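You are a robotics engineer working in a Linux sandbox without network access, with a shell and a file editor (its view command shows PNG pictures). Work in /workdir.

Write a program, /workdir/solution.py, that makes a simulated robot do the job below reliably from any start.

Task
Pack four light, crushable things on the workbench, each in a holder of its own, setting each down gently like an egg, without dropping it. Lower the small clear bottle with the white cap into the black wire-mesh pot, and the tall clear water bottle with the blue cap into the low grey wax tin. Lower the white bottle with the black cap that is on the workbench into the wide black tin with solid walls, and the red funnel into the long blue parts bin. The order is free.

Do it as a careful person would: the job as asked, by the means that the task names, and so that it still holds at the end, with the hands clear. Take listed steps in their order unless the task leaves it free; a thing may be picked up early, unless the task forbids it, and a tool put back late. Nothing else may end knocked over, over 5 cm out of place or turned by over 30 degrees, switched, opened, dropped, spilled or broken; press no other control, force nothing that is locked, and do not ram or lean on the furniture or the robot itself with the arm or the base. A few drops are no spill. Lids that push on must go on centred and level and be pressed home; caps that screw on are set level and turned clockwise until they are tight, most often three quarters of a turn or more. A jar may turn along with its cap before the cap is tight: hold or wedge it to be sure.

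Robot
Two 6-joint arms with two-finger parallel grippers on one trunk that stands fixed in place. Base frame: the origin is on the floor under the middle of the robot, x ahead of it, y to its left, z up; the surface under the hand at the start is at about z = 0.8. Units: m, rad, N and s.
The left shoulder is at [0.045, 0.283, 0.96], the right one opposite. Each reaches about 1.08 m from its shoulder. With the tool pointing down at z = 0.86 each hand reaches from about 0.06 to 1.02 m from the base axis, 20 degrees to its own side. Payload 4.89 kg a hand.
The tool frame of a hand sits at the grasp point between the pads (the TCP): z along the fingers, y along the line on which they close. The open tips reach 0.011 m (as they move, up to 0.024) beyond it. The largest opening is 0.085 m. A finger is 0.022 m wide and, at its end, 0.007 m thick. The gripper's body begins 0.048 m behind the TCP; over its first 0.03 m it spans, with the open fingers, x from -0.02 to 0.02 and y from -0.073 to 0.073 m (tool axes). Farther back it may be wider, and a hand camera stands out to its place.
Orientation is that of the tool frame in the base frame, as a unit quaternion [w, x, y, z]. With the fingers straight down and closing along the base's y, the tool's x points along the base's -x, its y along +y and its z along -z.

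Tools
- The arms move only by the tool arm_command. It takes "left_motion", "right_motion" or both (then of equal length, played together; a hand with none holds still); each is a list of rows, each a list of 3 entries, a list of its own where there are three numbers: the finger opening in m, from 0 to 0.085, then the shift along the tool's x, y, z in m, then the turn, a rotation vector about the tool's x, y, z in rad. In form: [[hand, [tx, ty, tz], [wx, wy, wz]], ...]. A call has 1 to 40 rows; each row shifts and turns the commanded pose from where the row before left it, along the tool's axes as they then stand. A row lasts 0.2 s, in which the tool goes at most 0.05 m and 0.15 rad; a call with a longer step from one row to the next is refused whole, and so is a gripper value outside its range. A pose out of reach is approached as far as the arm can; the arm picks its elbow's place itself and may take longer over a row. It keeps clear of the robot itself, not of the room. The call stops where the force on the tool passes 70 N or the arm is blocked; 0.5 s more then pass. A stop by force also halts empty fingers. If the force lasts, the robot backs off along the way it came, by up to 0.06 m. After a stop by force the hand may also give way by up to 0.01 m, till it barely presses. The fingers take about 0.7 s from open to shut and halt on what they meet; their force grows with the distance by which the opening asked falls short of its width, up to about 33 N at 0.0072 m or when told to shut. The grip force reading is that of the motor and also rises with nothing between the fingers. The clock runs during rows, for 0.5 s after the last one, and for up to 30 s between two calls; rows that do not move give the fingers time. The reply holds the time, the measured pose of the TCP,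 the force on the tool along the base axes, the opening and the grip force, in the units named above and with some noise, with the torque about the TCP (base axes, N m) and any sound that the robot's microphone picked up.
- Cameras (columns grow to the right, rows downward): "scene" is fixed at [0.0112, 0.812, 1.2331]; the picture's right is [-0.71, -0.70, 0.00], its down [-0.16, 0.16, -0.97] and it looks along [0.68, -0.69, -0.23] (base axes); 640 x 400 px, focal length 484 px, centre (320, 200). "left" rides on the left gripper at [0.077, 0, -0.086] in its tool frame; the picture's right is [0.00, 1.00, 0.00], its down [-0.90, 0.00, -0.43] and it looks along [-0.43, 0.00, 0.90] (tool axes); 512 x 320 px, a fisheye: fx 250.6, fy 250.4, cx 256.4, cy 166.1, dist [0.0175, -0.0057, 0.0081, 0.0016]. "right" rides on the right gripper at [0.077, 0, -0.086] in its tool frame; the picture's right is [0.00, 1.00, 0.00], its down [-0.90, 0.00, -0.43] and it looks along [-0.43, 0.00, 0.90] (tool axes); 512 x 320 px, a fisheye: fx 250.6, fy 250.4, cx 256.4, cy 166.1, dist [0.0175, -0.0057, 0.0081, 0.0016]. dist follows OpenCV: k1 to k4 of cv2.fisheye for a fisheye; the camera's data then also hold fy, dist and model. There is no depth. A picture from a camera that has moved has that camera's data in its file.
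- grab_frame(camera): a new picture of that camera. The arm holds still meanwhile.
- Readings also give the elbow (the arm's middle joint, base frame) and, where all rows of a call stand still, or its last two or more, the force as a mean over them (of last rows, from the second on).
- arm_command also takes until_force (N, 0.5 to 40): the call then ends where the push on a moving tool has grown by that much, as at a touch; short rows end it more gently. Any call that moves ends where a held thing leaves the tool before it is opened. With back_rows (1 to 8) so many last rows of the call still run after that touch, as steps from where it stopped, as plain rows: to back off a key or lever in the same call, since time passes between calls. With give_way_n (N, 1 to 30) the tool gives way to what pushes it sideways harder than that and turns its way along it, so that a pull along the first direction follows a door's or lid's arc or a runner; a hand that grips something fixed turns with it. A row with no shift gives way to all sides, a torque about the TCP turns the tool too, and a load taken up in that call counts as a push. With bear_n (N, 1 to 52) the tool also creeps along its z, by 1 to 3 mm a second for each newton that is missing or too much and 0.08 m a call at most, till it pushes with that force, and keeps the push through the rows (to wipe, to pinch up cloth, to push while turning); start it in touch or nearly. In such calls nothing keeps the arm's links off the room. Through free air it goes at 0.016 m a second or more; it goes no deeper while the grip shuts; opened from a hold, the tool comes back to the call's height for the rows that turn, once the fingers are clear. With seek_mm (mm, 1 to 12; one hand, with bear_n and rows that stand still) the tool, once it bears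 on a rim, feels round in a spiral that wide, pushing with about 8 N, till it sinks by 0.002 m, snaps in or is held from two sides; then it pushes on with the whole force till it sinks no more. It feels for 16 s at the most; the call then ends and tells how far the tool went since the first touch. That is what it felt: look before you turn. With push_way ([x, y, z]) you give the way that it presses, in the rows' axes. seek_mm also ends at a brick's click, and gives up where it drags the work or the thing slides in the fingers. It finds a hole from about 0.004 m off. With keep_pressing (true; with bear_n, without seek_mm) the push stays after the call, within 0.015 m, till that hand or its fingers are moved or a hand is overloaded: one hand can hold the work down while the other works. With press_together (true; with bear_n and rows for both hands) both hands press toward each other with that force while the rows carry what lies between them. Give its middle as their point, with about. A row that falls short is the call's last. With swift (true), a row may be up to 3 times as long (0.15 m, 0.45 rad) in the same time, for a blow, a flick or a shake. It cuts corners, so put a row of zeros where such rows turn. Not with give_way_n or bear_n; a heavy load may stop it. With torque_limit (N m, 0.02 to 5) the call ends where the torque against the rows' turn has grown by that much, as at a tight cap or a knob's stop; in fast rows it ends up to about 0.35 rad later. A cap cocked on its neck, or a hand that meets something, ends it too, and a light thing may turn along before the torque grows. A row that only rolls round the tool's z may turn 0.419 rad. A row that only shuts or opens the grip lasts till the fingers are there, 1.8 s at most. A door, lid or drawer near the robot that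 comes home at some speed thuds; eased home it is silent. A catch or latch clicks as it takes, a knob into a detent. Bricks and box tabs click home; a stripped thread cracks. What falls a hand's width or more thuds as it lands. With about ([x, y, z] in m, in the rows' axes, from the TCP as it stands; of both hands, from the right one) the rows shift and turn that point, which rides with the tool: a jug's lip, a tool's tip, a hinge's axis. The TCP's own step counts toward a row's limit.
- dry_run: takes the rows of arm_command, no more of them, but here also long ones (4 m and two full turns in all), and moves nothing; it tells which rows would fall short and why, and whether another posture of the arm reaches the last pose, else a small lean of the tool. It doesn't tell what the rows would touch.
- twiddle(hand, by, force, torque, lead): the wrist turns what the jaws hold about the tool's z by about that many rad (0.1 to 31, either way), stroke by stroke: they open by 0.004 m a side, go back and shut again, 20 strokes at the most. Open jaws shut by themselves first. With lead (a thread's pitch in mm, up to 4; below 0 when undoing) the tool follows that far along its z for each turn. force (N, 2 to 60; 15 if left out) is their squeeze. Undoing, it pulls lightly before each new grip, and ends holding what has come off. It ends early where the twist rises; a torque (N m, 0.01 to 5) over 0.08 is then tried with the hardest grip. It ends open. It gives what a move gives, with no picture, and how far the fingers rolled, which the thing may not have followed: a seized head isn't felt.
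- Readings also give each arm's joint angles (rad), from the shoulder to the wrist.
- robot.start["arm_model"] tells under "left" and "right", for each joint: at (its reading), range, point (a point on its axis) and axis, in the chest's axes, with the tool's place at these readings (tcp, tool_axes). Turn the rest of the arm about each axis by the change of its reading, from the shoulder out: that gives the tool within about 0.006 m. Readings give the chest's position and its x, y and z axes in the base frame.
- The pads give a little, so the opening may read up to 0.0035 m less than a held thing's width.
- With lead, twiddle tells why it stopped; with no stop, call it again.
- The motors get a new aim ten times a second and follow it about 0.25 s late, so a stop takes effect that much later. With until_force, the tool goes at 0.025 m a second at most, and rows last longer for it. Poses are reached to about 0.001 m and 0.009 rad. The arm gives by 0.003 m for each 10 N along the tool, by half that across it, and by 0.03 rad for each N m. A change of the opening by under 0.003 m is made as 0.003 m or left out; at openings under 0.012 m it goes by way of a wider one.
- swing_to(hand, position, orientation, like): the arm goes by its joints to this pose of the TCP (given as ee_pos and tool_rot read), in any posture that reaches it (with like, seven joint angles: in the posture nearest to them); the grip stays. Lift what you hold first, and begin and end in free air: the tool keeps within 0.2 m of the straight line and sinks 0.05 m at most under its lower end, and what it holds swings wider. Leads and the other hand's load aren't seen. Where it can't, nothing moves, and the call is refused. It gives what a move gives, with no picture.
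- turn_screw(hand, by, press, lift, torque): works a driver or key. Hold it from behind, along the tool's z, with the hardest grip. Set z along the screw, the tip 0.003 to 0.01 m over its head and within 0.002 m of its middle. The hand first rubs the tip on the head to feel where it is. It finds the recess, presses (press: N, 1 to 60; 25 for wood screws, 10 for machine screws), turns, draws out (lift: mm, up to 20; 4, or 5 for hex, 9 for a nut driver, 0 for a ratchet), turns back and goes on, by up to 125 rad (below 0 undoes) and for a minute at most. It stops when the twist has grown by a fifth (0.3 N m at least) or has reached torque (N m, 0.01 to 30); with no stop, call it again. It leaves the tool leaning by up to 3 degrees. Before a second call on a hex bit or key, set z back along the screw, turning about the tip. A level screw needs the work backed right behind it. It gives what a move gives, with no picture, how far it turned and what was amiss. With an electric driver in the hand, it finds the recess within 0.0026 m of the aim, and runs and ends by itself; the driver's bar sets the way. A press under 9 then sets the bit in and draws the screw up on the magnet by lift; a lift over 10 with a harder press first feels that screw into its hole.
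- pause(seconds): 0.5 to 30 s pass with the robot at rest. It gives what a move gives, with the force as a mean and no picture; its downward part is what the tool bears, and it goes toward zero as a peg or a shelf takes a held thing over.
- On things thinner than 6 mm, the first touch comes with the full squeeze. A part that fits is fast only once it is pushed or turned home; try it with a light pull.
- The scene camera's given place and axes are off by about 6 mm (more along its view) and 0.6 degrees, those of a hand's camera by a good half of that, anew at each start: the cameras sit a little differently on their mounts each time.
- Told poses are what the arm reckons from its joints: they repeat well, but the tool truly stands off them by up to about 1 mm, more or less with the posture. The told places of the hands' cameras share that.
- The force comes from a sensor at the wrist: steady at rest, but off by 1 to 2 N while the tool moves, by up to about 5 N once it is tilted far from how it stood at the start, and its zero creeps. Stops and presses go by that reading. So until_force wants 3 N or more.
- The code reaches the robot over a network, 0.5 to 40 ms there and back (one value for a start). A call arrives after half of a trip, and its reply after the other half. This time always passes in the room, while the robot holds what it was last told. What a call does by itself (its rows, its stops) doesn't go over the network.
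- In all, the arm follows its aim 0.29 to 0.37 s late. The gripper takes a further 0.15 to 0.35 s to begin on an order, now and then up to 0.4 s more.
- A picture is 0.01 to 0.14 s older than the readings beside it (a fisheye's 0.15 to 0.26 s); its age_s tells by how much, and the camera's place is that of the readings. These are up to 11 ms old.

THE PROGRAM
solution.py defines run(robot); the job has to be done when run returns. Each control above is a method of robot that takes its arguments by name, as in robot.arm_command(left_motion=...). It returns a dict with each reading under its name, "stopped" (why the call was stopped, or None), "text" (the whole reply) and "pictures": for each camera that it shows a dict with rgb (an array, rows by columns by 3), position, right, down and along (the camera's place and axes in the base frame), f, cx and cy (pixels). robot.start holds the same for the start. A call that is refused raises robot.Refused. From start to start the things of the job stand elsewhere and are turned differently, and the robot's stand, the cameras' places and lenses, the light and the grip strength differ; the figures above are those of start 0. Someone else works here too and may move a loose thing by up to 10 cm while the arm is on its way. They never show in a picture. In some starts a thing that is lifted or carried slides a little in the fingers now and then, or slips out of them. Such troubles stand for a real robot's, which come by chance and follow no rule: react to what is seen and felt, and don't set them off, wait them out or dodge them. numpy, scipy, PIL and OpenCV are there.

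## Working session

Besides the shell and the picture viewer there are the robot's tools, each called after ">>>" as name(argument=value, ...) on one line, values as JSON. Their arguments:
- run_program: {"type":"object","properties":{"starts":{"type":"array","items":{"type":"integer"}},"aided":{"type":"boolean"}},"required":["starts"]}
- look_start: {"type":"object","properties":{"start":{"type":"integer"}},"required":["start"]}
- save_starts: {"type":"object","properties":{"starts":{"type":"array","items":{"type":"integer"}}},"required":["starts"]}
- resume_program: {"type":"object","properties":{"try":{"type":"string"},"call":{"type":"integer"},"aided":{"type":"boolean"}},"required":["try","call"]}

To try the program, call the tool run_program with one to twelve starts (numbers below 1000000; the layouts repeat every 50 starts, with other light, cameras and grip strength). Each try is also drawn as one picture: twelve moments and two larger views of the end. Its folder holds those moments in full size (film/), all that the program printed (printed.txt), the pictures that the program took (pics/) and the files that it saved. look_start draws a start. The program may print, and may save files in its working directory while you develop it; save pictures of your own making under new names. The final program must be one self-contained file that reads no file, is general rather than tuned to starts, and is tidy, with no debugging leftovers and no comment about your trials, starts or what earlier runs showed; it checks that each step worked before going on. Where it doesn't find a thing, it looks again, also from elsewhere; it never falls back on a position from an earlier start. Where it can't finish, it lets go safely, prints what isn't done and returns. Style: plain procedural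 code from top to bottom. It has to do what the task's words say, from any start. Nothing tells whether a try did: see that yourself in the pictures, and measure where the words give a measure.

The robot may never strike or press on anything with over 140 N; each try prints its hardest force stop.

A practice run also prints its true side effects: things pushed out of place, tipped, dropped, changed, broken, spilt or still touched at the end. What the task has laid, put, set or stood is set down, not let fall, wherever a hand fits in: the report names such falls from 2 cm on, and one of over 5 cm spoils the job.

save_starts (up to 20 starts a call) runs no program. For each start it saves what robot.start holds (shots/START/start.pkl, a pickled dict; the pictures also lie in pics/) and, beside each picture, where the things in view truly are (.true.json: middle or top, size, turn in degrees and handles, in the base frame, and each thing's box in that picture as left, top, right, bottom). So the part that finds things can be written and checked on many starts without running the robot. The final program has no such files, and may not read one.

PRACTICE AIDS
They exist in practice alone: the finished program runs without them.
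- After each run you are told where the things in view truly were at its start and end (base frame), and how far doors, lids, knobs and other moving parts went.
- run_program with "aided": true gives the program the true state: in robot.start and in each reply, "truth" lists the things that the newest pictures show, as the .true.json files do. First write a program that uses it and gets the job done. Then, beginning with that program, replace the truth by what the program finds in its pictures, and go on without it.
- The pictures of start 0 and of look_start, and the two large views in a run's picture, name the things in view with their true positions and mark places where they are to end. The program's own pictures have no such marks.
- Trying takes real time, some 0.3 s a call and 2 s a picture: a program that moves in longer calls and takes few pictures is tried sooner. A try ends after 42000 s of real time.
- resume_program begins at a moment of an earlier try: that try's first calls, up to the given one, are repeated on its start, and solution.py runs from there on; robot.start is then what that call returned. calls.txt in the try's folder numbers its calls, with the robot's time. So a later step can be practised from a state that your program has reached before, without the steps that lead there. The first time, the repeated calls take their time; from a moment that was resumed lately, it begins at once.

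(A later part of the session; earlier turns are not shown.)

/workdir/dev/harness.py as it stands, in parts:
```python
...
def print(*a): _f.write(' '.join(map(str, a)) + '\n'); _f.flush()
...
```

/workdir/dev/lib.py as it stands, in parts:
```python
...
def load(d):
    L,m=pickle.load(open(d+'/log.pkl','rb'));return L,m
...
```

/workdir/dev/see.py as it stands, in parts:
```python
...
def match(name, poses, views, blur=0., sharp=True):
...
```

>>> run_program(starts=[44,45,46,47,48,49,531222,287635,914027,66130,748842,350973])

```text
start 44: the program ran to its end; ended at 275 s after 115 calls; force stops 0; side effects: none; picture: runs/019_start44/film.png
truly, at the start (base frame, m): empty dye bottle middle [0.693, 0.401, 0.871], turned -145.0 degrees; old dye tin middle [0.853, 0.27, 0.856], turned -160.0 degrees; small bottle middle [0.621, 0.177, 0.874], turned -152.0 degrees; pen pot middle [0.877, 0.129, 0.849], turned 166.0 degrees; water bottle middle [0.665, -0.103, 0.905], turned -46.0 degrees; wax tin middle [0.855, -0.04, 0.825], turned -105.0 degrees; funnel middle [0.695, -0.406, 0.847], turned 79.0 degrees; buckle bin middle [0.86, -0.3, 0.862], turned 0.0 degrees; bottle cap middle [0.665, -0.103, 1.006], turned -46.0 degrees; bottle cap middle [0.621, 0.177, 0.945], turned -152.0 degrees; dye bottle cap middle [0.693, 0.401, 0.938], turned -145.0 degrees
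truly, at the end (base frame, m): empty dye bottle middle [0.853, 0.271, 0.875], turned -155.0 degrees; old dye tin middle [0.853, 0.27, 0.856], turned -160.0 degrees; small bottle middle [0.879, 0.127, 0.878], turned -149.0 degrees; pen pot middle [0.877, 0.129, 0.849], turned 166.0 degrees; water bottle middle [0.858, -0.041, 0.909], turned -48.0 degrees; wax tin middle [0.855, -0.04, 0.825], turned -105.0 degrees; funnel middle [0.861, -0.293, 0.851], turned 87.0 degrees; buckle bin middle [0.86, -0.3, 0.863], turned 0.0 degrees
truly, parts that move: roller box flap turns from 0 (shut) to 115 (open) degrees: -0 at the start, -0 to -0 on the way, -0 at the end; desk fan vanes turns from 0 (shut) to 180 (open) degrees: 0 at the start, 0 to 0 on the way, 0 at the end; peg jaw turns from 0 (shut) to 27 (open) degrees: -0 at the start, -0 to -0 on the way, -0 at the end; peg jaw turns from 0 (shut) to 27 (open) degrees: -0 at the start, -0 to -0 on the way, -0 at the end; peg jaw turns from 0 (shut) to 27 (open) degrees: -0 at the start, -0 to -0 on the way, -0 at the end; dye roller turns from 0 (shut) to 360 (open) degrees: -0 at the start, -0 to -0 on the way, -0 at the end
Done: the funnel stands in the blue bin.
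Done: the white bottle stands in the black tin.
Done: the small bottle stands in the mesh pot.
Done: the water bottle stands in the wax tin.

start 45: the program ran to its end; ended at 278 s after 115 calls; force stops 0; side effects: none; picture: runs/019_start45/film.png
truly, at the start (base frame, m): empty dye bottle middle [0.672, 0.29, 0.871], turned -98.0 degrees; old dye tin middle [0.86, 0.199, 0.856], turned -178.0 degrees; small bottle middle [0.665, 0.147, 0.874], turned -46.0 degrees; pen pot middle [0.848, 0.017, 0.849], turned -102.0 degrees; water bottle middle [0.73, -0.167, 0.905], turned -34.0 degrees; wax tin middle [0.847, -0.131, 0.825], turned -57.0 degrees; funnel middle [0.622, -0.373, 0.847], turned -71.0 degrees; buckle bin middle [0.86, -0.35, 0.862], turned 0.0 degrees; bottle cap middle [0.73, -0.167, 1.006], turned -34.0 degrees; bottle cap middle [0.665, 0.147, 0.945], turned -46.0 degrees; dye bottle cap middle [0.672, 0.29, 0.938], turned -98.0 degrees
truly, at the end (base frame, m): empty dye bottle middle [0.861, 0.199, 0.875], turned -101.0 degrees; old dye tin middle [0.86, 0.199, 0.856], turned -178.0 degrees; small bottle middle [0.848, 0.016, 0.878], turned -48.0 degrees; pen pot middle [0.848, 0.017, 0.849], turned -101.0 degrees; water bottle middle [0.849, -0.13, 0.909], turned -34.0 degrees; wax tin middle [0.847, -0.131, 0.825], turned -57.0 degrees; funnel middle [0.863, -0.358, 0.851], turned -71.0 degrees; buckle bin middle [0.86, -0.35, 0.863], turned 0.0 degrees
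truly, parts that move: peg jaw turns from 0 (shut) to 27 (open) degrees: -0 at the start, -0 to -0 on the way, -0 at the end; roller box flap turns from 0 (shut) to 115 (open) degrees: -0 at the start, -0 to -0 on the way, -0 at the end; dye roller turns from 0 (shut) to 360 (open) degrees: -0 at the start, -0 to -0 on the way, -0 at the end; desk fan vanes turns from 0 (shut) to 180 (open) degrees: 0 at the start, 0 to 0 on the way, 0 at the end; peg jaw turns from 0 (shut) to 27 (open) degrees: -0 at the start, -0 to -0 on the way, -0 at the end; peg jaw turns from 0 (shut) to 27 (open) degrees: -0 at the start, -0 to -0 on the way, -0 at the end
Done: the funnel stands in the blue bin.
Done: the white bottle stands in the black tin.
Done: the small bottle stands in the mesh pot.
Done: the water bottle stands in the wax tin.

start 46: the program ran to its end; ended at 278 s after 115 calls; force stops 0; side effects: none; picture: runs/019_start46/film.png
truly, at the start (base frame, m): empty dye bottle middle [0.723, 0.156, 0.871], turned -179.0 degrees; old dye tin middle [0.88, 0.27, 0.856], turned 0.0 degrees; small bottle middle [0.614, 0.019, 0.874], turned 38.0 degrees; pen pot middle [0.873, 0.154, 0.849], turned -82.0 degrees; water bottle middle [0.766, -0.063, 0.905], turned -73.0 degrees; wax tin middle [0.842, 0.044, 0.825], turned 173.0 degrees; funnel middle [0.614, -0.189, 0.847], turned 178.0 degrees; buckle bin middle [0.86, -0.3, 0.862], turned 0.0 degrees; bottle cap middle [0.766, -0.063, 1.006], turned -73.0 degrees; bottle cap middle [0.614, 0.019, 0.945], turned 38.0 degrees; dye bottle cap middle [0.723, 0.156, 0.938], turned -179.0 degrees
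truly, at the end (base frame, m): empty dye bottle middle [0.88, 0.271, 0.875], turned -168.0 degrees; old dye tin middle [0.88, 0.27, 0.856], turned 0.0 degrees; small bottle middle [0.872, 0.156, 0.878], turned 56.0 degrees; pen pot middle [0.873, 0.154, 0.849], turned -82.0 degrees; water bottle middle [0.844, 0.045, 0.909], turned -68.0 degrees; wax tin middle [0.842, 0.044, 0.825], turned 173.0 degrees; funnel middle [0.851, -0.297, 0.851], turned 164.0 degrees; buckle bin middle [0.86, -0.3, 0.863], turned 0.0 degrees
truly, parts that move: roller box flap turns from 0 (shut) to 115 (open) degrees: -0 at the start, -0 to -0 on the way, -0 at the end; desk fan vanes turns from 0 (shut) to 180 (open) degrees: 0 at the start, 0 to 0 on the way, 0 at the end; dye roller turns from 0 (shut) to 360 (open) degrees: -0 at the start, -0 to -0 on the way, -0 at the end; peg jaw turns from 0 (shut) to 27 (open) degrees: -0 at the start, -0 to -0 on the way, -0 at the end
Done: the funnel stands in the blue bin.
Done: the white bottle stands in the black tin.
Done: the small bottle stands in the mesh pot.
Done: the water bottle stands in the wax tin.

start 47: the program ran to its end; ended at 281 s after 115 calls; force stops 0; side effects: none; picture: runs/019_start47/film.png
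truly, at the start (base frame, m): empty dye bottle middle [0.814, 0.163, 0.871], turned 26.0 degrees; old dye tin middle [0.918, 0.404, 0.856], turned -18.0 degrees; small bottle middle [0.746, 0.047, 0.874], turned -161.0 degrees; pen pot middle [0.89, 0.046, 0.849], turned 167.0 degrees; water bottle middle [0.676, -0.089, 0.905], turned 179.0 degrees; wax tin middle [0.9, -0.066, 0.825], turned 4.0 degrees; funnel middle [0.717, -0.294, 0.847], turned 133.0 degrees; buckle bin middle [0.91, -0.3, 0.862], turned 0.0 degrees; bottle cap middle [0.676, -0.089, 1.006], turned 179.0 degrees; bottle cap middle [0.746, 0.047, 0.945], turned -161.0 degrees; dye bottle cap middle [0.814, 0.163, 0.938], turned 26.0 degrees
truly, at the end (base frame, m): empty dye bottle middle [0.92, 0.404, 0.875], turned 43.0 degrees; old dye tin middle [0.918, 0.404, 0.856], turned -18.0 degrees; small bottle middle [0.89, 0.044, 0.878], turned -157.0 degrees; pen pot middle [0.89, 0.046, 0.849], turned 167.0 degrees; water bottle middle [0.898, -0.069, 0.909], turned 174.0 degrees; wax tin middle [0.9, -0.066, 0.825], turned 4.0 degrees; funnel middle [0.906, -0.294, 0.851], turned 130.0 degrees; buckle bin middle [0.91, -0.3, 0.863], turned 0.0 degrees
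truly, parts that move: roller box flap turns from 0 (shut) to 115 (open) degrees: -0 at the start, -0 to -0 on the way, -0 at the end; desk fan vanes turns from 0 (shut) to 180 (open) degrees: 0 at the start, 0 to 0 on the way, 0 at the end; dye roller turns from 0 (shut) to 360 (open) degrees: -0 at the start, -0 to -0 on the way, -0 at the end; peg jaw turns from 0 (shut) to 27 (open) degrees: -0 at the start, -0 to -0 on the way, -0 at the end; peg jaw turns from 0 (shut) to 27 (open) degrees: -0 at the start, -0 to -0 on the way, -0 at the end; peg jaw turns from 0 (shut) to 27 (open) degrees: -0 at the start, -0 to -0 on the way, -0 at the end
Done: the funnel stands in the blue bin.
Done: the white bottle stands in the black tin.
Done: the small bottle stands in the mesh pot.
Done: the water bottle stands in the wax tin.

start 48: the program ran to its end; ended at 277 s after 115 calls; force stops 0; side effects: none; picture: runs/019_start48/film.png
truly, at the start (base frame, m): empty dye bottle middle [0.727, 0.45, 0.871], turned -95.0 degrees; old dye tin middle [0.868, 0.363, 0.856], turned -163.0 degrees; small bottle middle [0.588, 0.042, 0.874], turned 89.0 degrees; pen pot middle [0.846, 0.016, 0.849], turned -76.0 degrees; water bottle middle [0.651, -0.073, 0.905], turned -50.0 degrees; wax tin middle [0.859, -0.154, 0.825], turned 2.0 degrees; funnel middle [0.695, -0.434, 0.847], turned 21.0 degrees; buckle bin middle [0.86, -0.35, 0.862], turned 0.0 degrees; bottle cap middle [0.651, -0.073, 1.006], turned -50.0 degrees; bottle cap middle [0.588, 0.042, 0.945], turned 89.0 degrees; dye bottle cap middle [0.727, 0.45, 0.938], turned -95.0 degrees
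truly, at the end (base frame, m): empty dye bottle middle [0.871, 0.363, 0.875], turned -102.0 degrees; old dye tin middle [0.868, 0.363, 0.856], turned -163.0 degrees; small bottle middle [0.846, 0.017, 0.878], turned 97.0 degrees; pen pot middle [0.846, 0.016, 0.849], turned -76.0 degrees; water bottle middle [0.859, -0.156, 0.909], turned -62.0 degrees; wax tin middle [0.859, -0.154, 0.825], turned 2.0 degrees; funnel middle [0.868, -0.345, 0.851], turned 27.0 degrees; buckle bin middle [0.86, -0.35, 0.863], turned 0.0 degrees; dye bottle cap middle [0.871, 0.363, 0.942], turned -102.0 degrees
truly, parts that move: peg jaw turns from 0 (shut) to 27 (open) degrees: -0 at the start, -0 to -0 on the way, -0 at the end; roller box flap turns from 0 (shut) to 115 (open) degrees: -0 at the start, -0 to -0 on the way, -0 at the end; dye roller turns from 0 (shut) to 360 (open) degrees: -0 at the start, -0 to -0 on the way, -0 at the end; desk fan vanes turns from 0 (shut) to 180 (open) degrees: 0 at the start, 0 to 0 on the way, 0 at the end; desk fan speed dial turns from 0 (shut) to 120 (open) degrees: 0 at the start, 0 to 0 on the way, 0 at the end; peg jaw turns from 0 (shut) to 27 (open) degrees: -0 at the start, -0 to -0 on the way, -0 at the end; peg jaw turns from 0 (shut) to 27 (open) degrees: -0 at the start, -0 to -0 on the way, -0 at the end; peg jaw turns from 0 (shut) to 27 (open) degrees: -0 at the start, -0 to -0 on the way, -0 at the end
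Done: the funnel stands in the blue bin.
Done: the white bottle stands in the black tin.
Done: the small bottle stands in the mesh pot.
Done: the water bottle stands in the wax tin.

start 49: the program ran to its end; ended at 275 s after 114 calls; force stops 0; side effects: none; picture: runs/019_start49/film.png
truly, at the start (base frame, m): empty dye bottle middle [0.615, 0.107, 0.871], turned -127.0 degrees; old dye tin middle [0.866, 0.379, 0.856], turned -177.0 degrees; small bottle middle [0.761, 0.145, 0.874], turned -100.0 degrees; pen pot middle [0.853, 0.212, 0.849], turned 90.0 degrees; water bottle middle [0.74, 0.073, 0.905], turned -177.0 degrees; wax tin middle [0.859, -0.026, 0.825], turned 68.0 degrees; funnel middle [0.654, -0.399, 0.847], turned 139.0 degrees; buckle bin middle [0.86, -0.25, 0.862], turned 0.0 degrees; dye bottle cap middle [0.615, 0.107, 0.938], turned -127.0 degrees; bottle cap middle [0.74, 0.073, 1.006], turned -177.0 degrees; bottle cap middle [0.761, 0.145, 0.945], turned -100.0 degrees
truly, at the end (base frame, m): empty dye bottle middle [0.867, 0.381, 0.875], turned -100.0 degrees; old dye tin middle [0.866, 0.379, 0.856], turned -177.0 degrees; small bottle middle [0.855, 0.21, 0.878], turned -94.0 degrees; pen pot middle [0.853, 0.212, 0.849], turned 90.0 degrees; water bottle middle [0.86, -0.028, 0.909], turned -180.0 degrees; wax tin middle [0.859, -0.026, 0.825], turned 68.0 degrees; funnel middle [0.855, -0.247, 0.851], turned 150.0 degrees; buckle bin middle [0.86, -0.25, 0.863], turned 0.0 degrees; dye bottle cap middle [0.867, 0.381, 0.942], turned -100.0 degrees
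truly, parts that move: roller box flap turns from 0 (shut) to 115 (open) degrees: -0 at the start, -0 to -0 on the way, -0 at the end; dye roller turns from 0 (shut) to 360 (open) degrees: -0 at the start, -0 to -0 on the way, -0 at the end; desk fan vanes turns from 0 (shut) to 180 (open) degrees: 0 at the start, 0 to 0 on the way, 0 at the end; desk fan speed dial turns from 0 (shut) to 120 (open) degrees: 0 at the start, 0 to 0 on the way, 0 at the end; peg jaw turns from 0 (shut) to 27 (open) degrees: -0 at the start, -0 to -0 on the way, -0 at the end; buckle prong turns from 0 (shut) to 170 (open) degrees: -0 at the start, -0 to -0 on the way, -0 at the end; spray bottle trigger turns from 0 (shut) to 20 (open) degrees: -0 at the start, -0 to -0 on the way, -0 at the end
Done: the funnel stands in the blue bin.
Done: the white bottle stands in the black tin.
Done: the small bottle stands in the mesh pot.
Done: the water bottle stands in the wax tin.

start 531222: the program ran to its end; ended at 275 s after 115 calls; force stops 0; side effects: none; picture: runs/019_start531222/film.png
truly, at the start (base frame, m): empty dye bottle middle [0.659, 0.486, 0.871], turned -11.0 degrees; old dye tin middle [0.842, 0.318, 0.856], turned 5.0 degrees; small bottle middle [0.652, 0.14, 0.874], turned 178.0 degrees; pen pot middle [0.859, 0.087, 0.849], turned -168.0 degrees; water bottle middle [0.65, -0.099, 0.905], turned -130.0 degrees; wax tin middle [0.879, -0.025, 0.825], turned -10.0 degrees; funnel middle [0.653, -0.213, 0.847], turned -83.0 degrees; buckle bin middle [0.849, -0.353, 0.862], turned 179.0 degrees; bottle cap middle [0.65, -0.099, 1.006], turned -130.0 degrees; bottle cap middle [0.652, 0.14, 0.945], turned 178.0 degrees; dye bottle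 cap middle [0.659, 0.486, 0.938], turned -11.0 degrees
truly, at the end (base frame, m): empty dye bottle middle [0.843, 0.319, 0.875], turned -25.0 degrees; old dye tin middle [0.842, 0.318, 0.856], turned 5.0 degrees; small bottle middle [0.859, 0.087, 0.878], turned -179.0 degrees; pen pot middle [0.859, 0.087, 0.849], turned -168.0 degrees; water bottle middle [0.881, -0.026, 0.909], turned -133.0 degrees; wax tin middle [0.879, -0.025, 0.825], turned -10.0 degrees; funnel middle [0.85, -0.363, 0.851], turned -98.0 degrees; buckle bin middle [0.849, -0.353, 0.863], turned 179.0 degrees; dye bottle cap middle [0.843, 0.319, 0.942], turned -25.0 degrees
truly, parts that move: roller box flap turns from 0 (shut) to 115 (open) degrees: -0 at the start, -0 to -0 on the way, -0 at the end; desk fan vanes turns from 0 (shut) to 180 (open) degrees: 0 at the start, 0 to 0 on the way, 0 at the end; dye roller turns from 0 (shut) to 360 (open) degrees: -0 at the start, -0 to -0 on the way, -0 at the end; desk fan speed dial turns from 0 (shut) to 120 (open) degrees: 0 at the start, 0 to 0 on the way, 0 at the end; peg jaw turns from 0 (shut) to 27 (open) degrees: -0 at the start, -0 to -0 on the way, -0 at the end; peg jaw turns from 0 (shut) to 27 (open) degrees: -0 at the start, -0 to -0 on the way, -0 at the end; peg jaw turns from 0 (shut) to 27 (open) degrees: -0 at the start, -0 to -0 on the way, -0 at the end
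Done: the funnel stands in the blue bin.
Done: the white bottle stands in the black tin.
Done: the small bottle stands in the mesh pot.
Done: the water bottle stands in the wax tin.

start 287635: the program ran to its end; ended at 277 s after 115 calls; force stops 0; side effects: none; picture: runs/019_start287635/film.png
truly, at the start (base frame, m): empty dye bottle middle [0.702, 0.217, 0.871], turned 145.0 degrees; old dye tin middle [0.862, 0.391, 0.856], turned 64.0 degrees; small bottle middle [0.651, 0.121, 0.874], turned 30.0 degrees; pen pot middle [0.884, 0.075, 0.849], turned -9.0 degrees; water bottle middle [0.73, 0.02, 0.905], turned -97.0 degrees; wax tin middle [0.844, -0.039, 0.825], turned 170.0 degrees; funnel middle [0.641, -0.186, 0.847], turned 153.0 degrees; buckle bin middle [0.86, -0.3, 0.862], turned 0.0 degrees; bottle cap middle [0.73, 0.02, 1.006], turned -97.0 degrees; bottle cap middle [0.651, 0.121, 0.945], turned 30.0 degrees; dye bottle cap middle [0.702, 0.217, 0.938], turned 145.0 degrees
truly, at the end (base frame, m): empty dye bottle middle [0.863, 0.392, 0.875], turned 160.0 degrees; old dye tin middle [0.862, 0.391, 0.856], turned 64.0 degrees; small bottle middle [0.887, 0.075, 0.878], turned 34.0 degrees; pen pot middle [0.884, 0.075, 0.849], turned -9.0 degrees; water bottle middle [0.846, -0.037, 0.909], turned -104.0 degrees; wax tin middle [0.844, -0.039, 0.825], turned 170.0 degrees; funnel middle [0.853, -0.296, 0.851], turned 140.0 degrees; buckle bin middle [0.86, -0.3, 0.863], turned 0.0 degrees; dye bottle cap middle [0.863, 0.392, 0.942], turned 160.0 degrees
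truly, parts that move: roller box flap turns from 0 (shut) to 115 (open) degrees: -0 at the start, -0 to -0 on the way, -0 at the end; desk fan vanes turns from 0 (shut) to 180 (open) degrees: 0 at the start, 0 to 0 on the way, 0 at the end; dye roller turns from 0 (shut) to 360 (open) degrees: -0 at the start, -0 to -0 on the way, -0 at the end; desk fan speed dial turns from 0 (shut) to 120 (open) degrees: 0 at the start, 0 to 0 on the way, 0 at the end; peg jaw turns from 0 (shut) to 27 (open) degrees: -0 at the start, -0 to -0 on the way, -0 at the end; peg jaw turns from 0 (shut) to 27 (open) degrees: -0 at the start, -0 to -0 on the way, -0 at the end; peg jaw turns from 0 (shut) to 27 (open) degrees: -0 at the start, -0 to -0 on the way, -0 at the end
Done: the funnel stands in the blue bin.
Done: the white bottle stands in the black tin.
Done: the small bottle stands in the mesh pot.
Done: the water bottle stands in the wax tin.

start 914027: the program ran to its end; ended at 301 s after 121 calls; force stops 0; side effects: none; picture: runs/019_start914027/film.png
truly, at the start (base frame, m): empty dye bottle middle [0.676, 0.301, 0.871], turned -37.0 degrees; old dye tin middle [0.852, 0.343, 0.856], turned -90.0 degrees; small bottle middle [0.699, 0.041, 0.874], turned -59.0 degrees; pen pot middle [0.862, 0.092, 0.849], turned 4.0 degrees; water bottle middle [0.61, 0.064, 0.905], turned -75.0 degrees; wax tin middle [0.843, -0.06, 0.825], turned 157.0 degrees; funnel middle [0.706, -0.255, 0.847], turned -123.0 degrees; buckle bin middle [0.86, -0.25, 0.862], turned 0.0 degrees; bottle cap middle [0.61, 0.064, 1.006], turned -75.0 degrees; dye bottle cap middle [0.676, 0.301, 0.938], turned -37.0 degrees; bottle cap middle [0.699, 0.041,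 0.945], turned -59.0 degrees
truly, at the end (base frame, m): empty dye bottle middle [0.852, 0.345, 0.875], turned -32.0 degrees; old dye tin middle [0.852, 0.343, 0.856], turned -90.0 degrees; small bottle middle [0.864, 0.092, 0.878], turned -51.0 degrees; pen pot middle [0.862, 0.092, 0.849], turned 4.0 degrees; water bottle middle [0.845, -0.06, 0.909], turned -91.0 degrees; wax tin middle [0.843, -0.06, 0.825], turned 157.0 degrees; funnel middle [0.856, -0.257, 0.851], turned -130.0 degrees; buckle bin middle [0.86, -0.25, 0.863], turned 0.0 degrees; dye bottle cap middle [0.852, 0.345, 0.942], turned -32.0 degrees
truly, parts that move: roller box flap turns from 0 (shut) to 115 (open) degrees: -0 at the start, -0 to -0 on the way, -0 at the end; dye roller turns from 0 (shut) to 360 (open) degrees: -0 at the start, -0 to -0 on the way, -0 at the end; desk fan vanes turns from 0 (shut) to 180 (open) degrees: 0 at the start, 0 to 0 on the way, 0 at the end; peg jaw turns from 0 (shut) to 27 (open) degrees: -0 at the start, -0 to -0 on the way, -0 at the end; buckle prong turns from 0 (shut) to 170 (open) degrees: -0 at the start, -0 to -0 on the way, -0 at the end
Done: the funnel stands in the blue bin.
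Done: the white bottle stands in the black tin.
Done: the small bottle stands in the mesh pot.
Done: the water bottle stands in the wax tin.

start 66130: the program ran to its end; ended at 293 s after 116 calls; force stops 0; side effects: none; picture: runs/019_start66130/film.png
truly, at the start (base frame, m): empty dye bottle middle [0.619, 0.274, 0.871], turned -78.0 degrees; old dye tin middle [0.862, 0.274, 0.856], turned -144.0 degrees; small bottle middle [0.75, 0.056, 0.874], turned 80.0 degrees; pen pot middle [0.851, 0.03, 0.849], turned 141.0 degrees; water bottle middle [0.649, 0.077, 0.905], turned -173.0 degrees; wax tin middle [0.88, -0.12, 0.825], turned 0.0 degrees; funnel middle [0.677, -0.168, 0.847], turned 40.0 degrees; buckle bin middle [0.86, -0.35, 0.862], turned 0.0 degrees; bottle cap middle [0.649, 0.077, 1.006], turned -173.0 degrees; dye bottle cap middle [0.619, 0.274, 0.938], turned -78.0 degrees; bottle cap middle [0.75, 0.056, 0.945], turned 80.0 degrees
truly, at the end (base frame, m): empty dye bottle middle [0.862, 0.274, 0.875], turned -73.0 degrees; old dye tin middle [0.862, 0.274, 0.856], turned -144.0 degrees; small bottle middle [0.852, 0.03, 0.878], turned 82.0 degrees; pen pot middle [0.851, 0.03, 0.849], turned 142.0 degrees; water bottle middle [0.881, -0.122, 0.909], turned 168.0 degrees; wax tin middle [0.88, -0.12, 0.825], turned 0.0 degrees; funnel middle [0.868, -0.349, 0.851], turned 23.0 degrees; buckle bin middle [0.86, -0.35, 0.863], turned 0.0 degrees
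truly, parts that move: peg jaw turns from 0 (shut) to 27 (open) degrees: -0 at the start, -0 to -0 on the way, -0 at the end; roller box flap turns from 0 (shut) to 115 (open) degrees: -0 at the start, -0 to -0 on the way, -0 at the end; dye roller turns from 0 (shut) to 360 (open) degrees: -0 at the start, -0 to -0 on the way, -0 at the end; desk fan vanes turns from 0 (shut) to 180 (open) degrees: 0 at the start, 0 to 0 on the way, 0 at the end; spray bottle trigger turns from 0 (shut) to 20 (open) degrees: -0 at the start, -0 to -0 on the way, -0 at the end; peg jaw turns from 0 (shut) to 27 (open) degrees: -0 at the start, -0 to -0 on the way, -0 at the end; peg jaw turns from 0 (shut) to 27 (open) degrees: -0 at the start, -0 to -0 on the way, -0 at the end
Done: the funnel stands in the blue bin.
Done: the white bottle stands in the black tin.
Done: the small bottle stands in the mesh pot.
Done: the water bottle stands in the wax tin.

start 748842: the program ran to its end; ended at 302 s after 117 calls; force stops 0; side effects: none; picture: runs/019_start748842/film.png
truly, at the start (base frame, m): empty dye bottle middle [0.698, 0.217, 0.871], turned -43.0 degrees; old dye tin middle [0.877, 0.331, 0.856], turned 11.0 degrees; small bottle middle [0.646, -0.095, 0.874], turned -63.0 degrees; pen pot middle [0.859, 0.158, 0.849], turned 120.0 degrees; water bottle middle [0.737, -0.055, 0.905], turned -56.0 degrees; wax tin middle [0.878, -0.078, 0.825], turned 80.0 degrees; funnel middle [0.612, -0.384, 0.847], turned 84.0 degrees; buckle bin middle [0.86, -0.35, 0.862], turned 0.0 degrees; bottle cap middle [0.646, -0.095, 0.945], turned -63.0 degrees; dye bottle cap middle [0.698, 0.217, 0.938], turned -43.0 degrees; bottle cap middle [0.737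, -0.055, 1.006], turned -56.0 degrees
truly, at the end (base frame, m): empty dye bottle middle [0.877, 0.331, 0.875], turned -30.0 degrees; old dye tin middle [0.877, 0.331, 0.856], turned 11.0 degrees; small bottle middle [0.86, 0.158, 0.878], turned -40.0 degrees; pen pot middle [0.859, 0.158, 0.849], turned 120.0 degrees; water bottle middle [0.878, -0.079, 0.909], turned -61.0 degrees; wax tin middle [0.878, -0.078, 0.825], turned 80.0 degrees; funnel middle [0.861, -0.344, 0.851], turned 86.0 degrees; buckle bin middle [0.86, -0.35, 0.863], turned 0.0 degrees
truly, parts that move: peg jaw turns from 0 (shut) to 27 (open) degrees: -0 at the start, -0 to -0 on the way, -0 at the end; roller box flap turns from 0 (shut) to 115 (open) degrees: -0 at the start, -0 to -0 on the way, -0 at the end; dye roller turns from 0 (shut) to 360 (open) degrees: -0 at the start, -0 to -0 on the way, -0 at the end; desk fan vanes turns from 0 (shut) to 180 (open) degrees: 0 at the start, 0 to 0 on the way, 0 at the end; peg jaw turns from 0 (shut) to 27 (open) degrees: -0 at the start, -0 to -0 on the way, -0 at the end; peg jaw turns from 0 (shut) to 27 (open) degrees: -0 at the start, -0 to -0 on the way, -0 at the end; peg jaw turns from 0 (shut) to 27 (open) degrees: -0 at the start, -0 to -0 on the way, -0 at the end
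Done: the funnel stands in the blue bin.
Done: the white bottle stands in the black tin.
Done: the small bottle stands in the mesh pot.
Done: the water bottle stands in the wax tin.

start 350973: the program ran to its end; ended at 280 s after 115 calls; force stops 0; side effects: none; picture: runs/019_start350973/film.png
truly, at the start (base frame, m): empty dye bottle middle [0.763, 0.401, 0.871], turned 158.0 degrees; old dye tin middle [0.886, 0.276, 0.856], turned 85.0 degrees; small bottle middle [0.675, 0.056, 0.874], turned 101.0 degrees; pen pot middle [0.85, 0.115, 0.849], turned 145.0 degrees; water bottle middle [0.821, -0.179, 0.905], turned 13.0 degrees; wax tin middle [0.884, -0.079, 0.825], turned -169.0 degrees; funnel middle [0.639, -0.393, 0.847], turned 90.0 degrees; buckle bin middle [0.86, -0.35, 0.862], turned 0.0 degrees; bottle cap middle [0.675, 0.056, 0.945], turned 101.0 degrees; bottle cap middle [0.821, -0.179, 1.006], turned 13.0 degrees; dye bottle cap middle [0.763, 0.401, 0.938], turned 158.0 degrees
truly, at the end (base frame, m): empty dye bottle middle [0.887, 0.276, 0.875], turned 150.0 degrees; old dye tin middle [0.886, 0.276, 0.856], turned 85.0 degrees; small bottle middle [0.853, 0.115, 0.878], turned 110.0 degrees; pen pot middle [0.85, 0.115, 0.849], turned 146.0 degrees; water bottle middle [0.887, -0.078, 0.909], turned 18.0 degrees; wax tin middle [0.884, -0.079, 0.825], turned -169.0 degrees; funnel middle [0.861, -0.343, 0.851], turned 92.0 degrees; buckle bin middle [0.86, -0.35, 0.863], turned 0.0 degrees
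truly, parts that move: peg jaw turns from 0 (shut) to 27 (open) degrees: -0 at the start, -0 to -0 on the way, -0 at the end; roller box flap turns from 0 (shut) to 115 (open) degrees: -0 at the start, -0 to -0 on the way, -0 at the end; dye roller turns from 0 (shut) to 360 (open) degrees: -0 at the start, -0 to -0 on the way, -0 at the end; desk fan vanes turns from 0 (shut) to 180 (open) degrees: 0 at the start, 0 to 0 on the way, 0 at the end; peg jaw turns from 0 (shut) to 27 (open) degrees: -0 at the start, -0 to -0 on the way, -0 at the end; peg jaw turns from 0 (shut) to 27 (open) degrees: -0 at the start, -0 to -0 on the way, -0 at the end; peg jaw turns from 0 (shut) to 27 (open) degrees: -0 at the start, -0 to -0 on the way, -0 at the end; buckle prong turns from 0 (shut) to 170 (open) degrees: -0 at the start, -0 to -0 on the way, -0 at the end
Done: the funnel stands in the blue bin.
Done: the white bottle stands in the black tin.
Done: the small bottle stands in the mesh pot.
Done: the water bottle stands in the wax tin.
```

```bash
cd /workdir && sed -n '28,46p' runs/018_start34/calls.txt | cut -c1-200; echo; grep -il 'stop\|touch\|push' runs/01[89]_*/calls.txt | wc -l; md5sum solution.py runs/019_start44/solution.py runs/018_start32/solution.py
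```

```text
28 79.7 s grab_frame
29 87.0 s arm_command
30 89.0 s arm_command
31 89.1 s grab_frame
32 92.5 s arm_command
33 92.5 s grab_frame
34 95.9 s arm_command
35 95.9 s grab_frame
36 97.8 s arm_command
37 99.9 s arm_command
38 103.8 s arm_command
39 108.3 s arm_command
40 108.3 s grab_frame
41 111.3 s arm_command
42 111.3 s grab_frame
43 120.0 s arm_command
44 124.4 s arm_command
45 126.1 s arm_command
46 128.2 s arm_command

0
015df4b4eb086a1af8a5cd06e9b1af36  solution.py
015df4b4eb086a1af8a5cd06e9b1af36  runs/019_start44/solution.py
015df4b4eb086a1af8a5cd06e9b1af36  runs/018_start32/solution.py
```

View /workdir/runs/019_start914027/film.png

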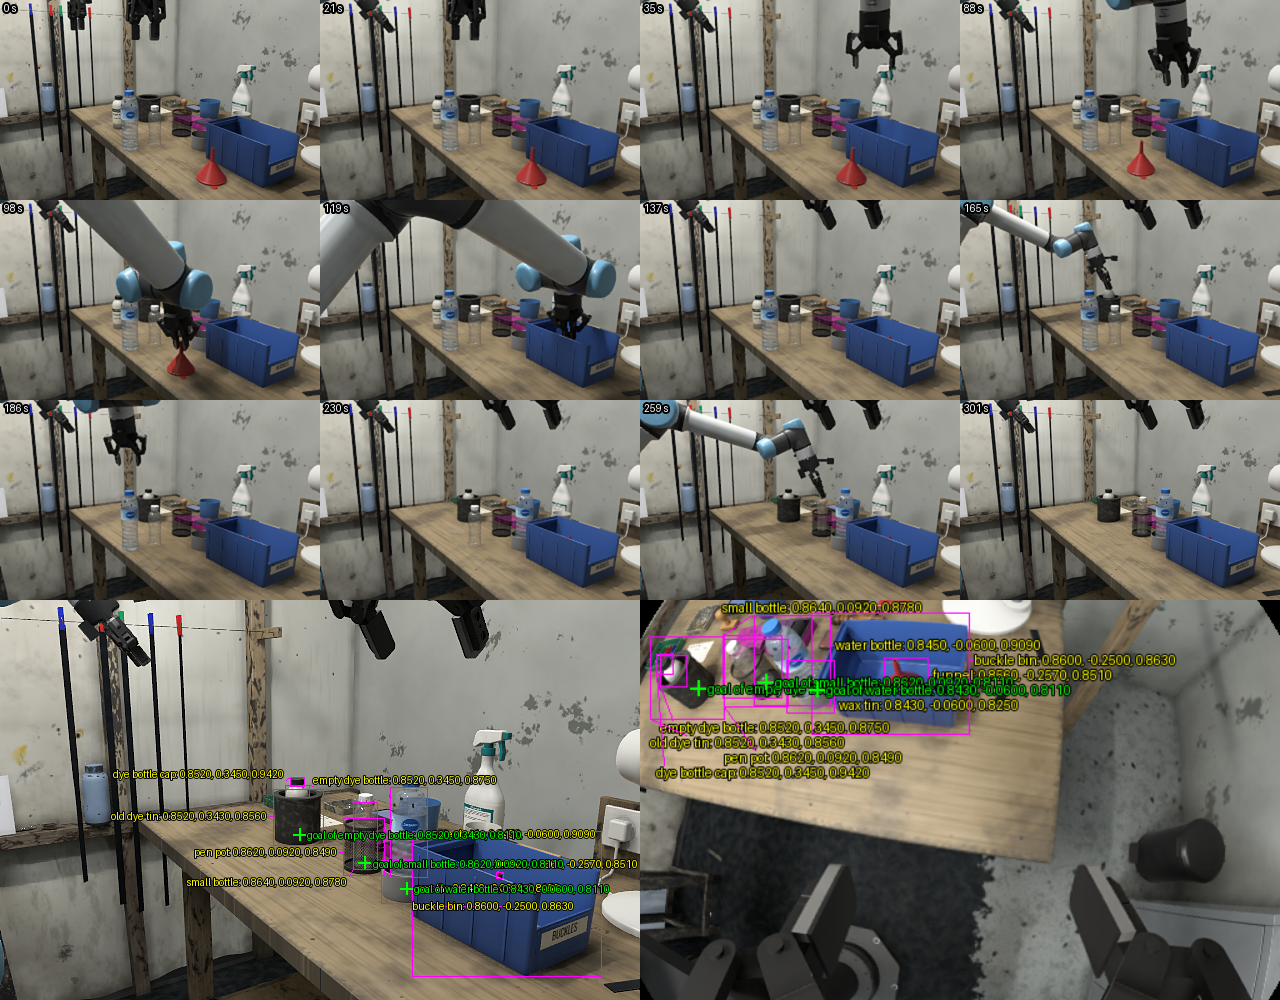

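```bash
cd /workdir && python3 - <<'E'
import glob,re
for d in sorted(glob.glob('runs/01[89]_*')):
    s=''.join('m' if 'arm_command' in l else '|' for l in open(d+'/calls.txt') if re.match(r'\d',l))
    c=[len(x) for x in s.split('|')]
    print(d[14:].ljust(7),len(s),'pics',len(c)-1,' '.join(map(str,c[12:-7])))
E
grep -c Trouble runs/01[89]_*/printed.txt | grep -v ':0'; grep -n '#' solution.py | grep -v -- '-----'
```

```text
32      115 pics 42 1 1 1 4 1 5 2 1 1 4 1 5 1 1 1 4 1 5 2 1 1 4 1 5
33      115 pics 42 1 1 1 4 1 5 2 1 1 4 1 5 1 1 1 4 1 5 2 1 1 4 1 5
34      120 pics 44 1 1 2 1 1 4 1 5 2 1 1 4 1 5 1 1 1 4 1 5 2 1 1 4 1 5
35      115 pics 42 1 1 1 4 1 5 2 1 1 4 1 5 1 1 1 4 1 5 2 1 1 4 1 5
36      115 pics 42 1 1 1 4 1 5 2 1 1 4 1 5 2 1 1 4 1 5 1 1 1 4 1 5
37      115 pics 42 1 1 1 4 1 5 2 1 1 4 1 5 1 1 1 4 1 5 2 1 1 4 1 5
38      115 pics 42 1 1 1 4 1 5 2 1 1 4 1 5 1 1 1 4 1 5 2 1 1 4 1 5
39      114 pics 42 1 1 1 4 1 5 2 1 1 4 1 5 1 1 1 4 1 5 1 1 1 4 1 5
40      115 pics 42 1 1 1 4 1 5 2 1 1 4 1 5 1 1 1 4 1 5 2 1 1 4 1 5
41      119 pics 44 1 1 2 1 1 4 1 5 2 1 1 4 1 5 1 1 1 4 1 5 1 1 1 4 1 5
42      116 pics 42 1 1 1 4 1 5 2 1 1 4 1 5 1 1 1 4 1 6 2 1 1 4 1 5
43      115 pics 42 1 1 1 4 1 5 2 1 1 4 1 5 1 1 1 4 1 5 2 1 1 4 1 5
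287635  115 pics 42 1 1 1 4 1 5 2 1 1 4 1 5 1 1 1 4 1 5 2 1 1 4 1 5
350973  115 pics 42 1 1 1 4 1 5 2 1 1 4 1 5 1 1 1 4 1 5 2 1 1 4 1 5
44      115 pics 42 1 1 1 4 1 5 2 1 1 4 1 5 1 1 1 4 1 5 2 1 1 4 1 5
45      115 pics 42 1 1 1 4 1 5 2 1 1 4 1 5 1 1 1 4 1 5 2 1 1 4 1 5
46      115 pics 42 1 1 1 4 1 5 2 1 1 4 1 5 1 1 1 4 1 5 2 1 1 4 1 5
47      115 pics 42 1 1 1 4 1 5 2 1 1 4 1 5 1 1 1 4 1 5 2 1 1 4 1 5
48      115 pics 42 1 1 1 4 1 5 2 1 1 4 1 5 1 1 1 4 1 5 2 1 1 4 1 5
49      114 pics 42 1 1 1 4 1 5 2 1 1 4 1 5 1 1 1 4 1 5 1 1 1 4 1 5
531222  115 pics 42 1 1 1 4 1 5 2 1 1 4 1 5 1 1 1 4 1 5 2 1 1 4 1 5
66130   116 pics 42 1 1 1 4 1 5 2 1 1 4 1 5 2 1 1 4 1 5 2 1 1 4 1 5
748842  117 pics 42 1 1 1 4 1 5 2 1 1 4 1 5 1 1 1 5 1 6 2 1 1 4 1 5
914027  121 pics 44 1 1 2 1 1 4 1 5 2 1 1 4 1 5 2 1 1 4 1 5 2 1 1 4 1 5
26:# Shapes of the round things, as (height, radius) from the foot up.
36:# The bin: half of its width and length, its height, and the height of its one low end.
40:# The stiff part that is gripped, cap or spout: its height and width.
44:# How much wider and narrower than that part the jaws are when open and when gripping.
47:# How far off the middle of its holder a thing can stand.
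50:# What a camera sees of a thing: outlines of cylinders (low, high, radius),
51:# and colours on circles (height, radius).
70:# What is left of a light colour in the shadow of the hand.
72:# All things of the job, the easiest to recognise first, with the likeness that a search asks of each.
75:# The likeness from which one view shows a thing still in its place, and from which it shows it elsewhere.
79:# Poses to look from, given for the left hand. The first tour also turns the camera round.
```

```bash
cd /workdir && python3 - <<'E'
import glob,json,cv2,numpy as np
rows=[]
for d,ids in (('018_start34',(12,13,14)),('018_start41',(12,13,14)),('019_start748842',(26,28,29))):
    f=[x for x in sorted(glob.glob(f'runs/{d}/pics/*.png')) if '/000_' not in x]
    print(d,[np.round(json.load(open(f[i][:-3]+'json'))['position'],3).tolist() for i in ids])
    rows.append(np.hstack([cv2.imread(f[i]) for i in ids]))
cv2.imwrite('dev/m.png',cv2.resize(np.vstack(rows),None,fx=.8,fy=.8,interpolation=cv2.INTER_AREA))
E
```

```text
018_start34 [[0.696, -0.489, 1.193], [0.696, -0.489, 1.044], [0.748, -0.567, 1.193]]
018_start41 [[0.718, -0.268, 1.193], [0.72, -0.268, 1.044], [0.678, -0.23, 1.194]]
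019_start748842 [[0.665, -0.116, 1.068], [0.887, 0.146, 1.313], [0.886, 0.146, 1.201]]
```

View /workdir/dev/m.png

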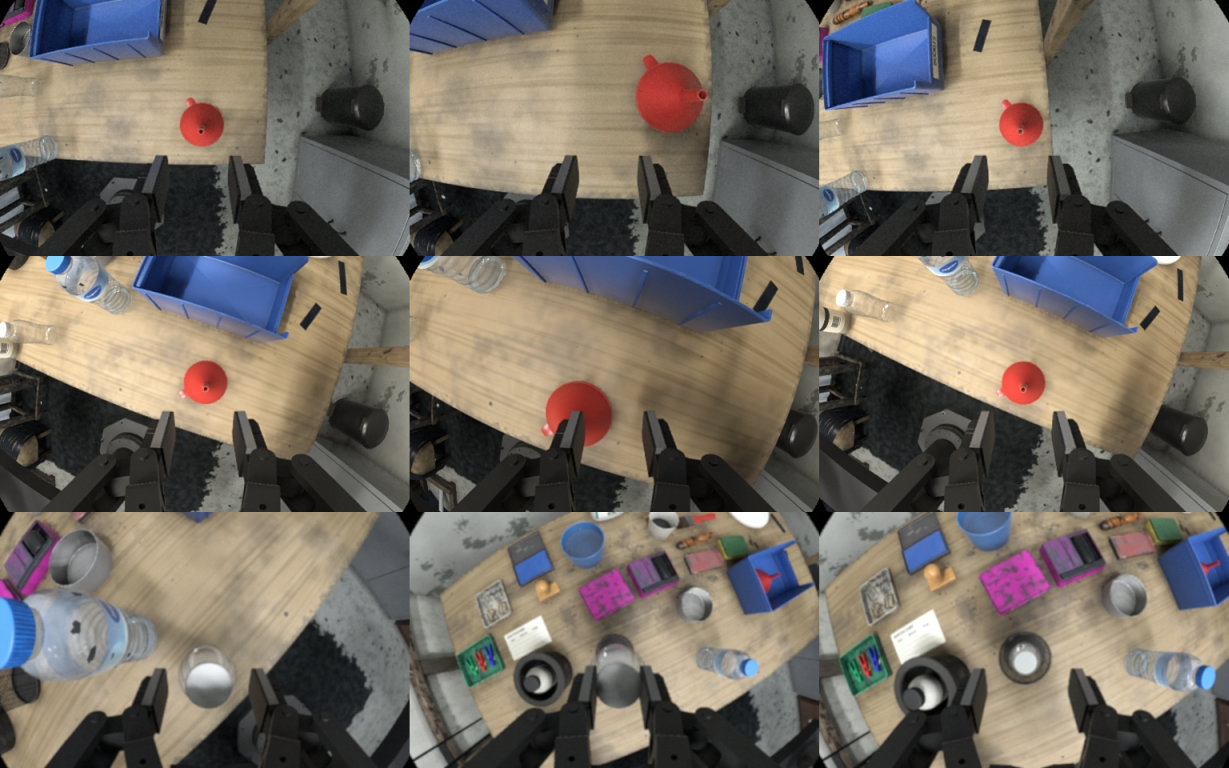

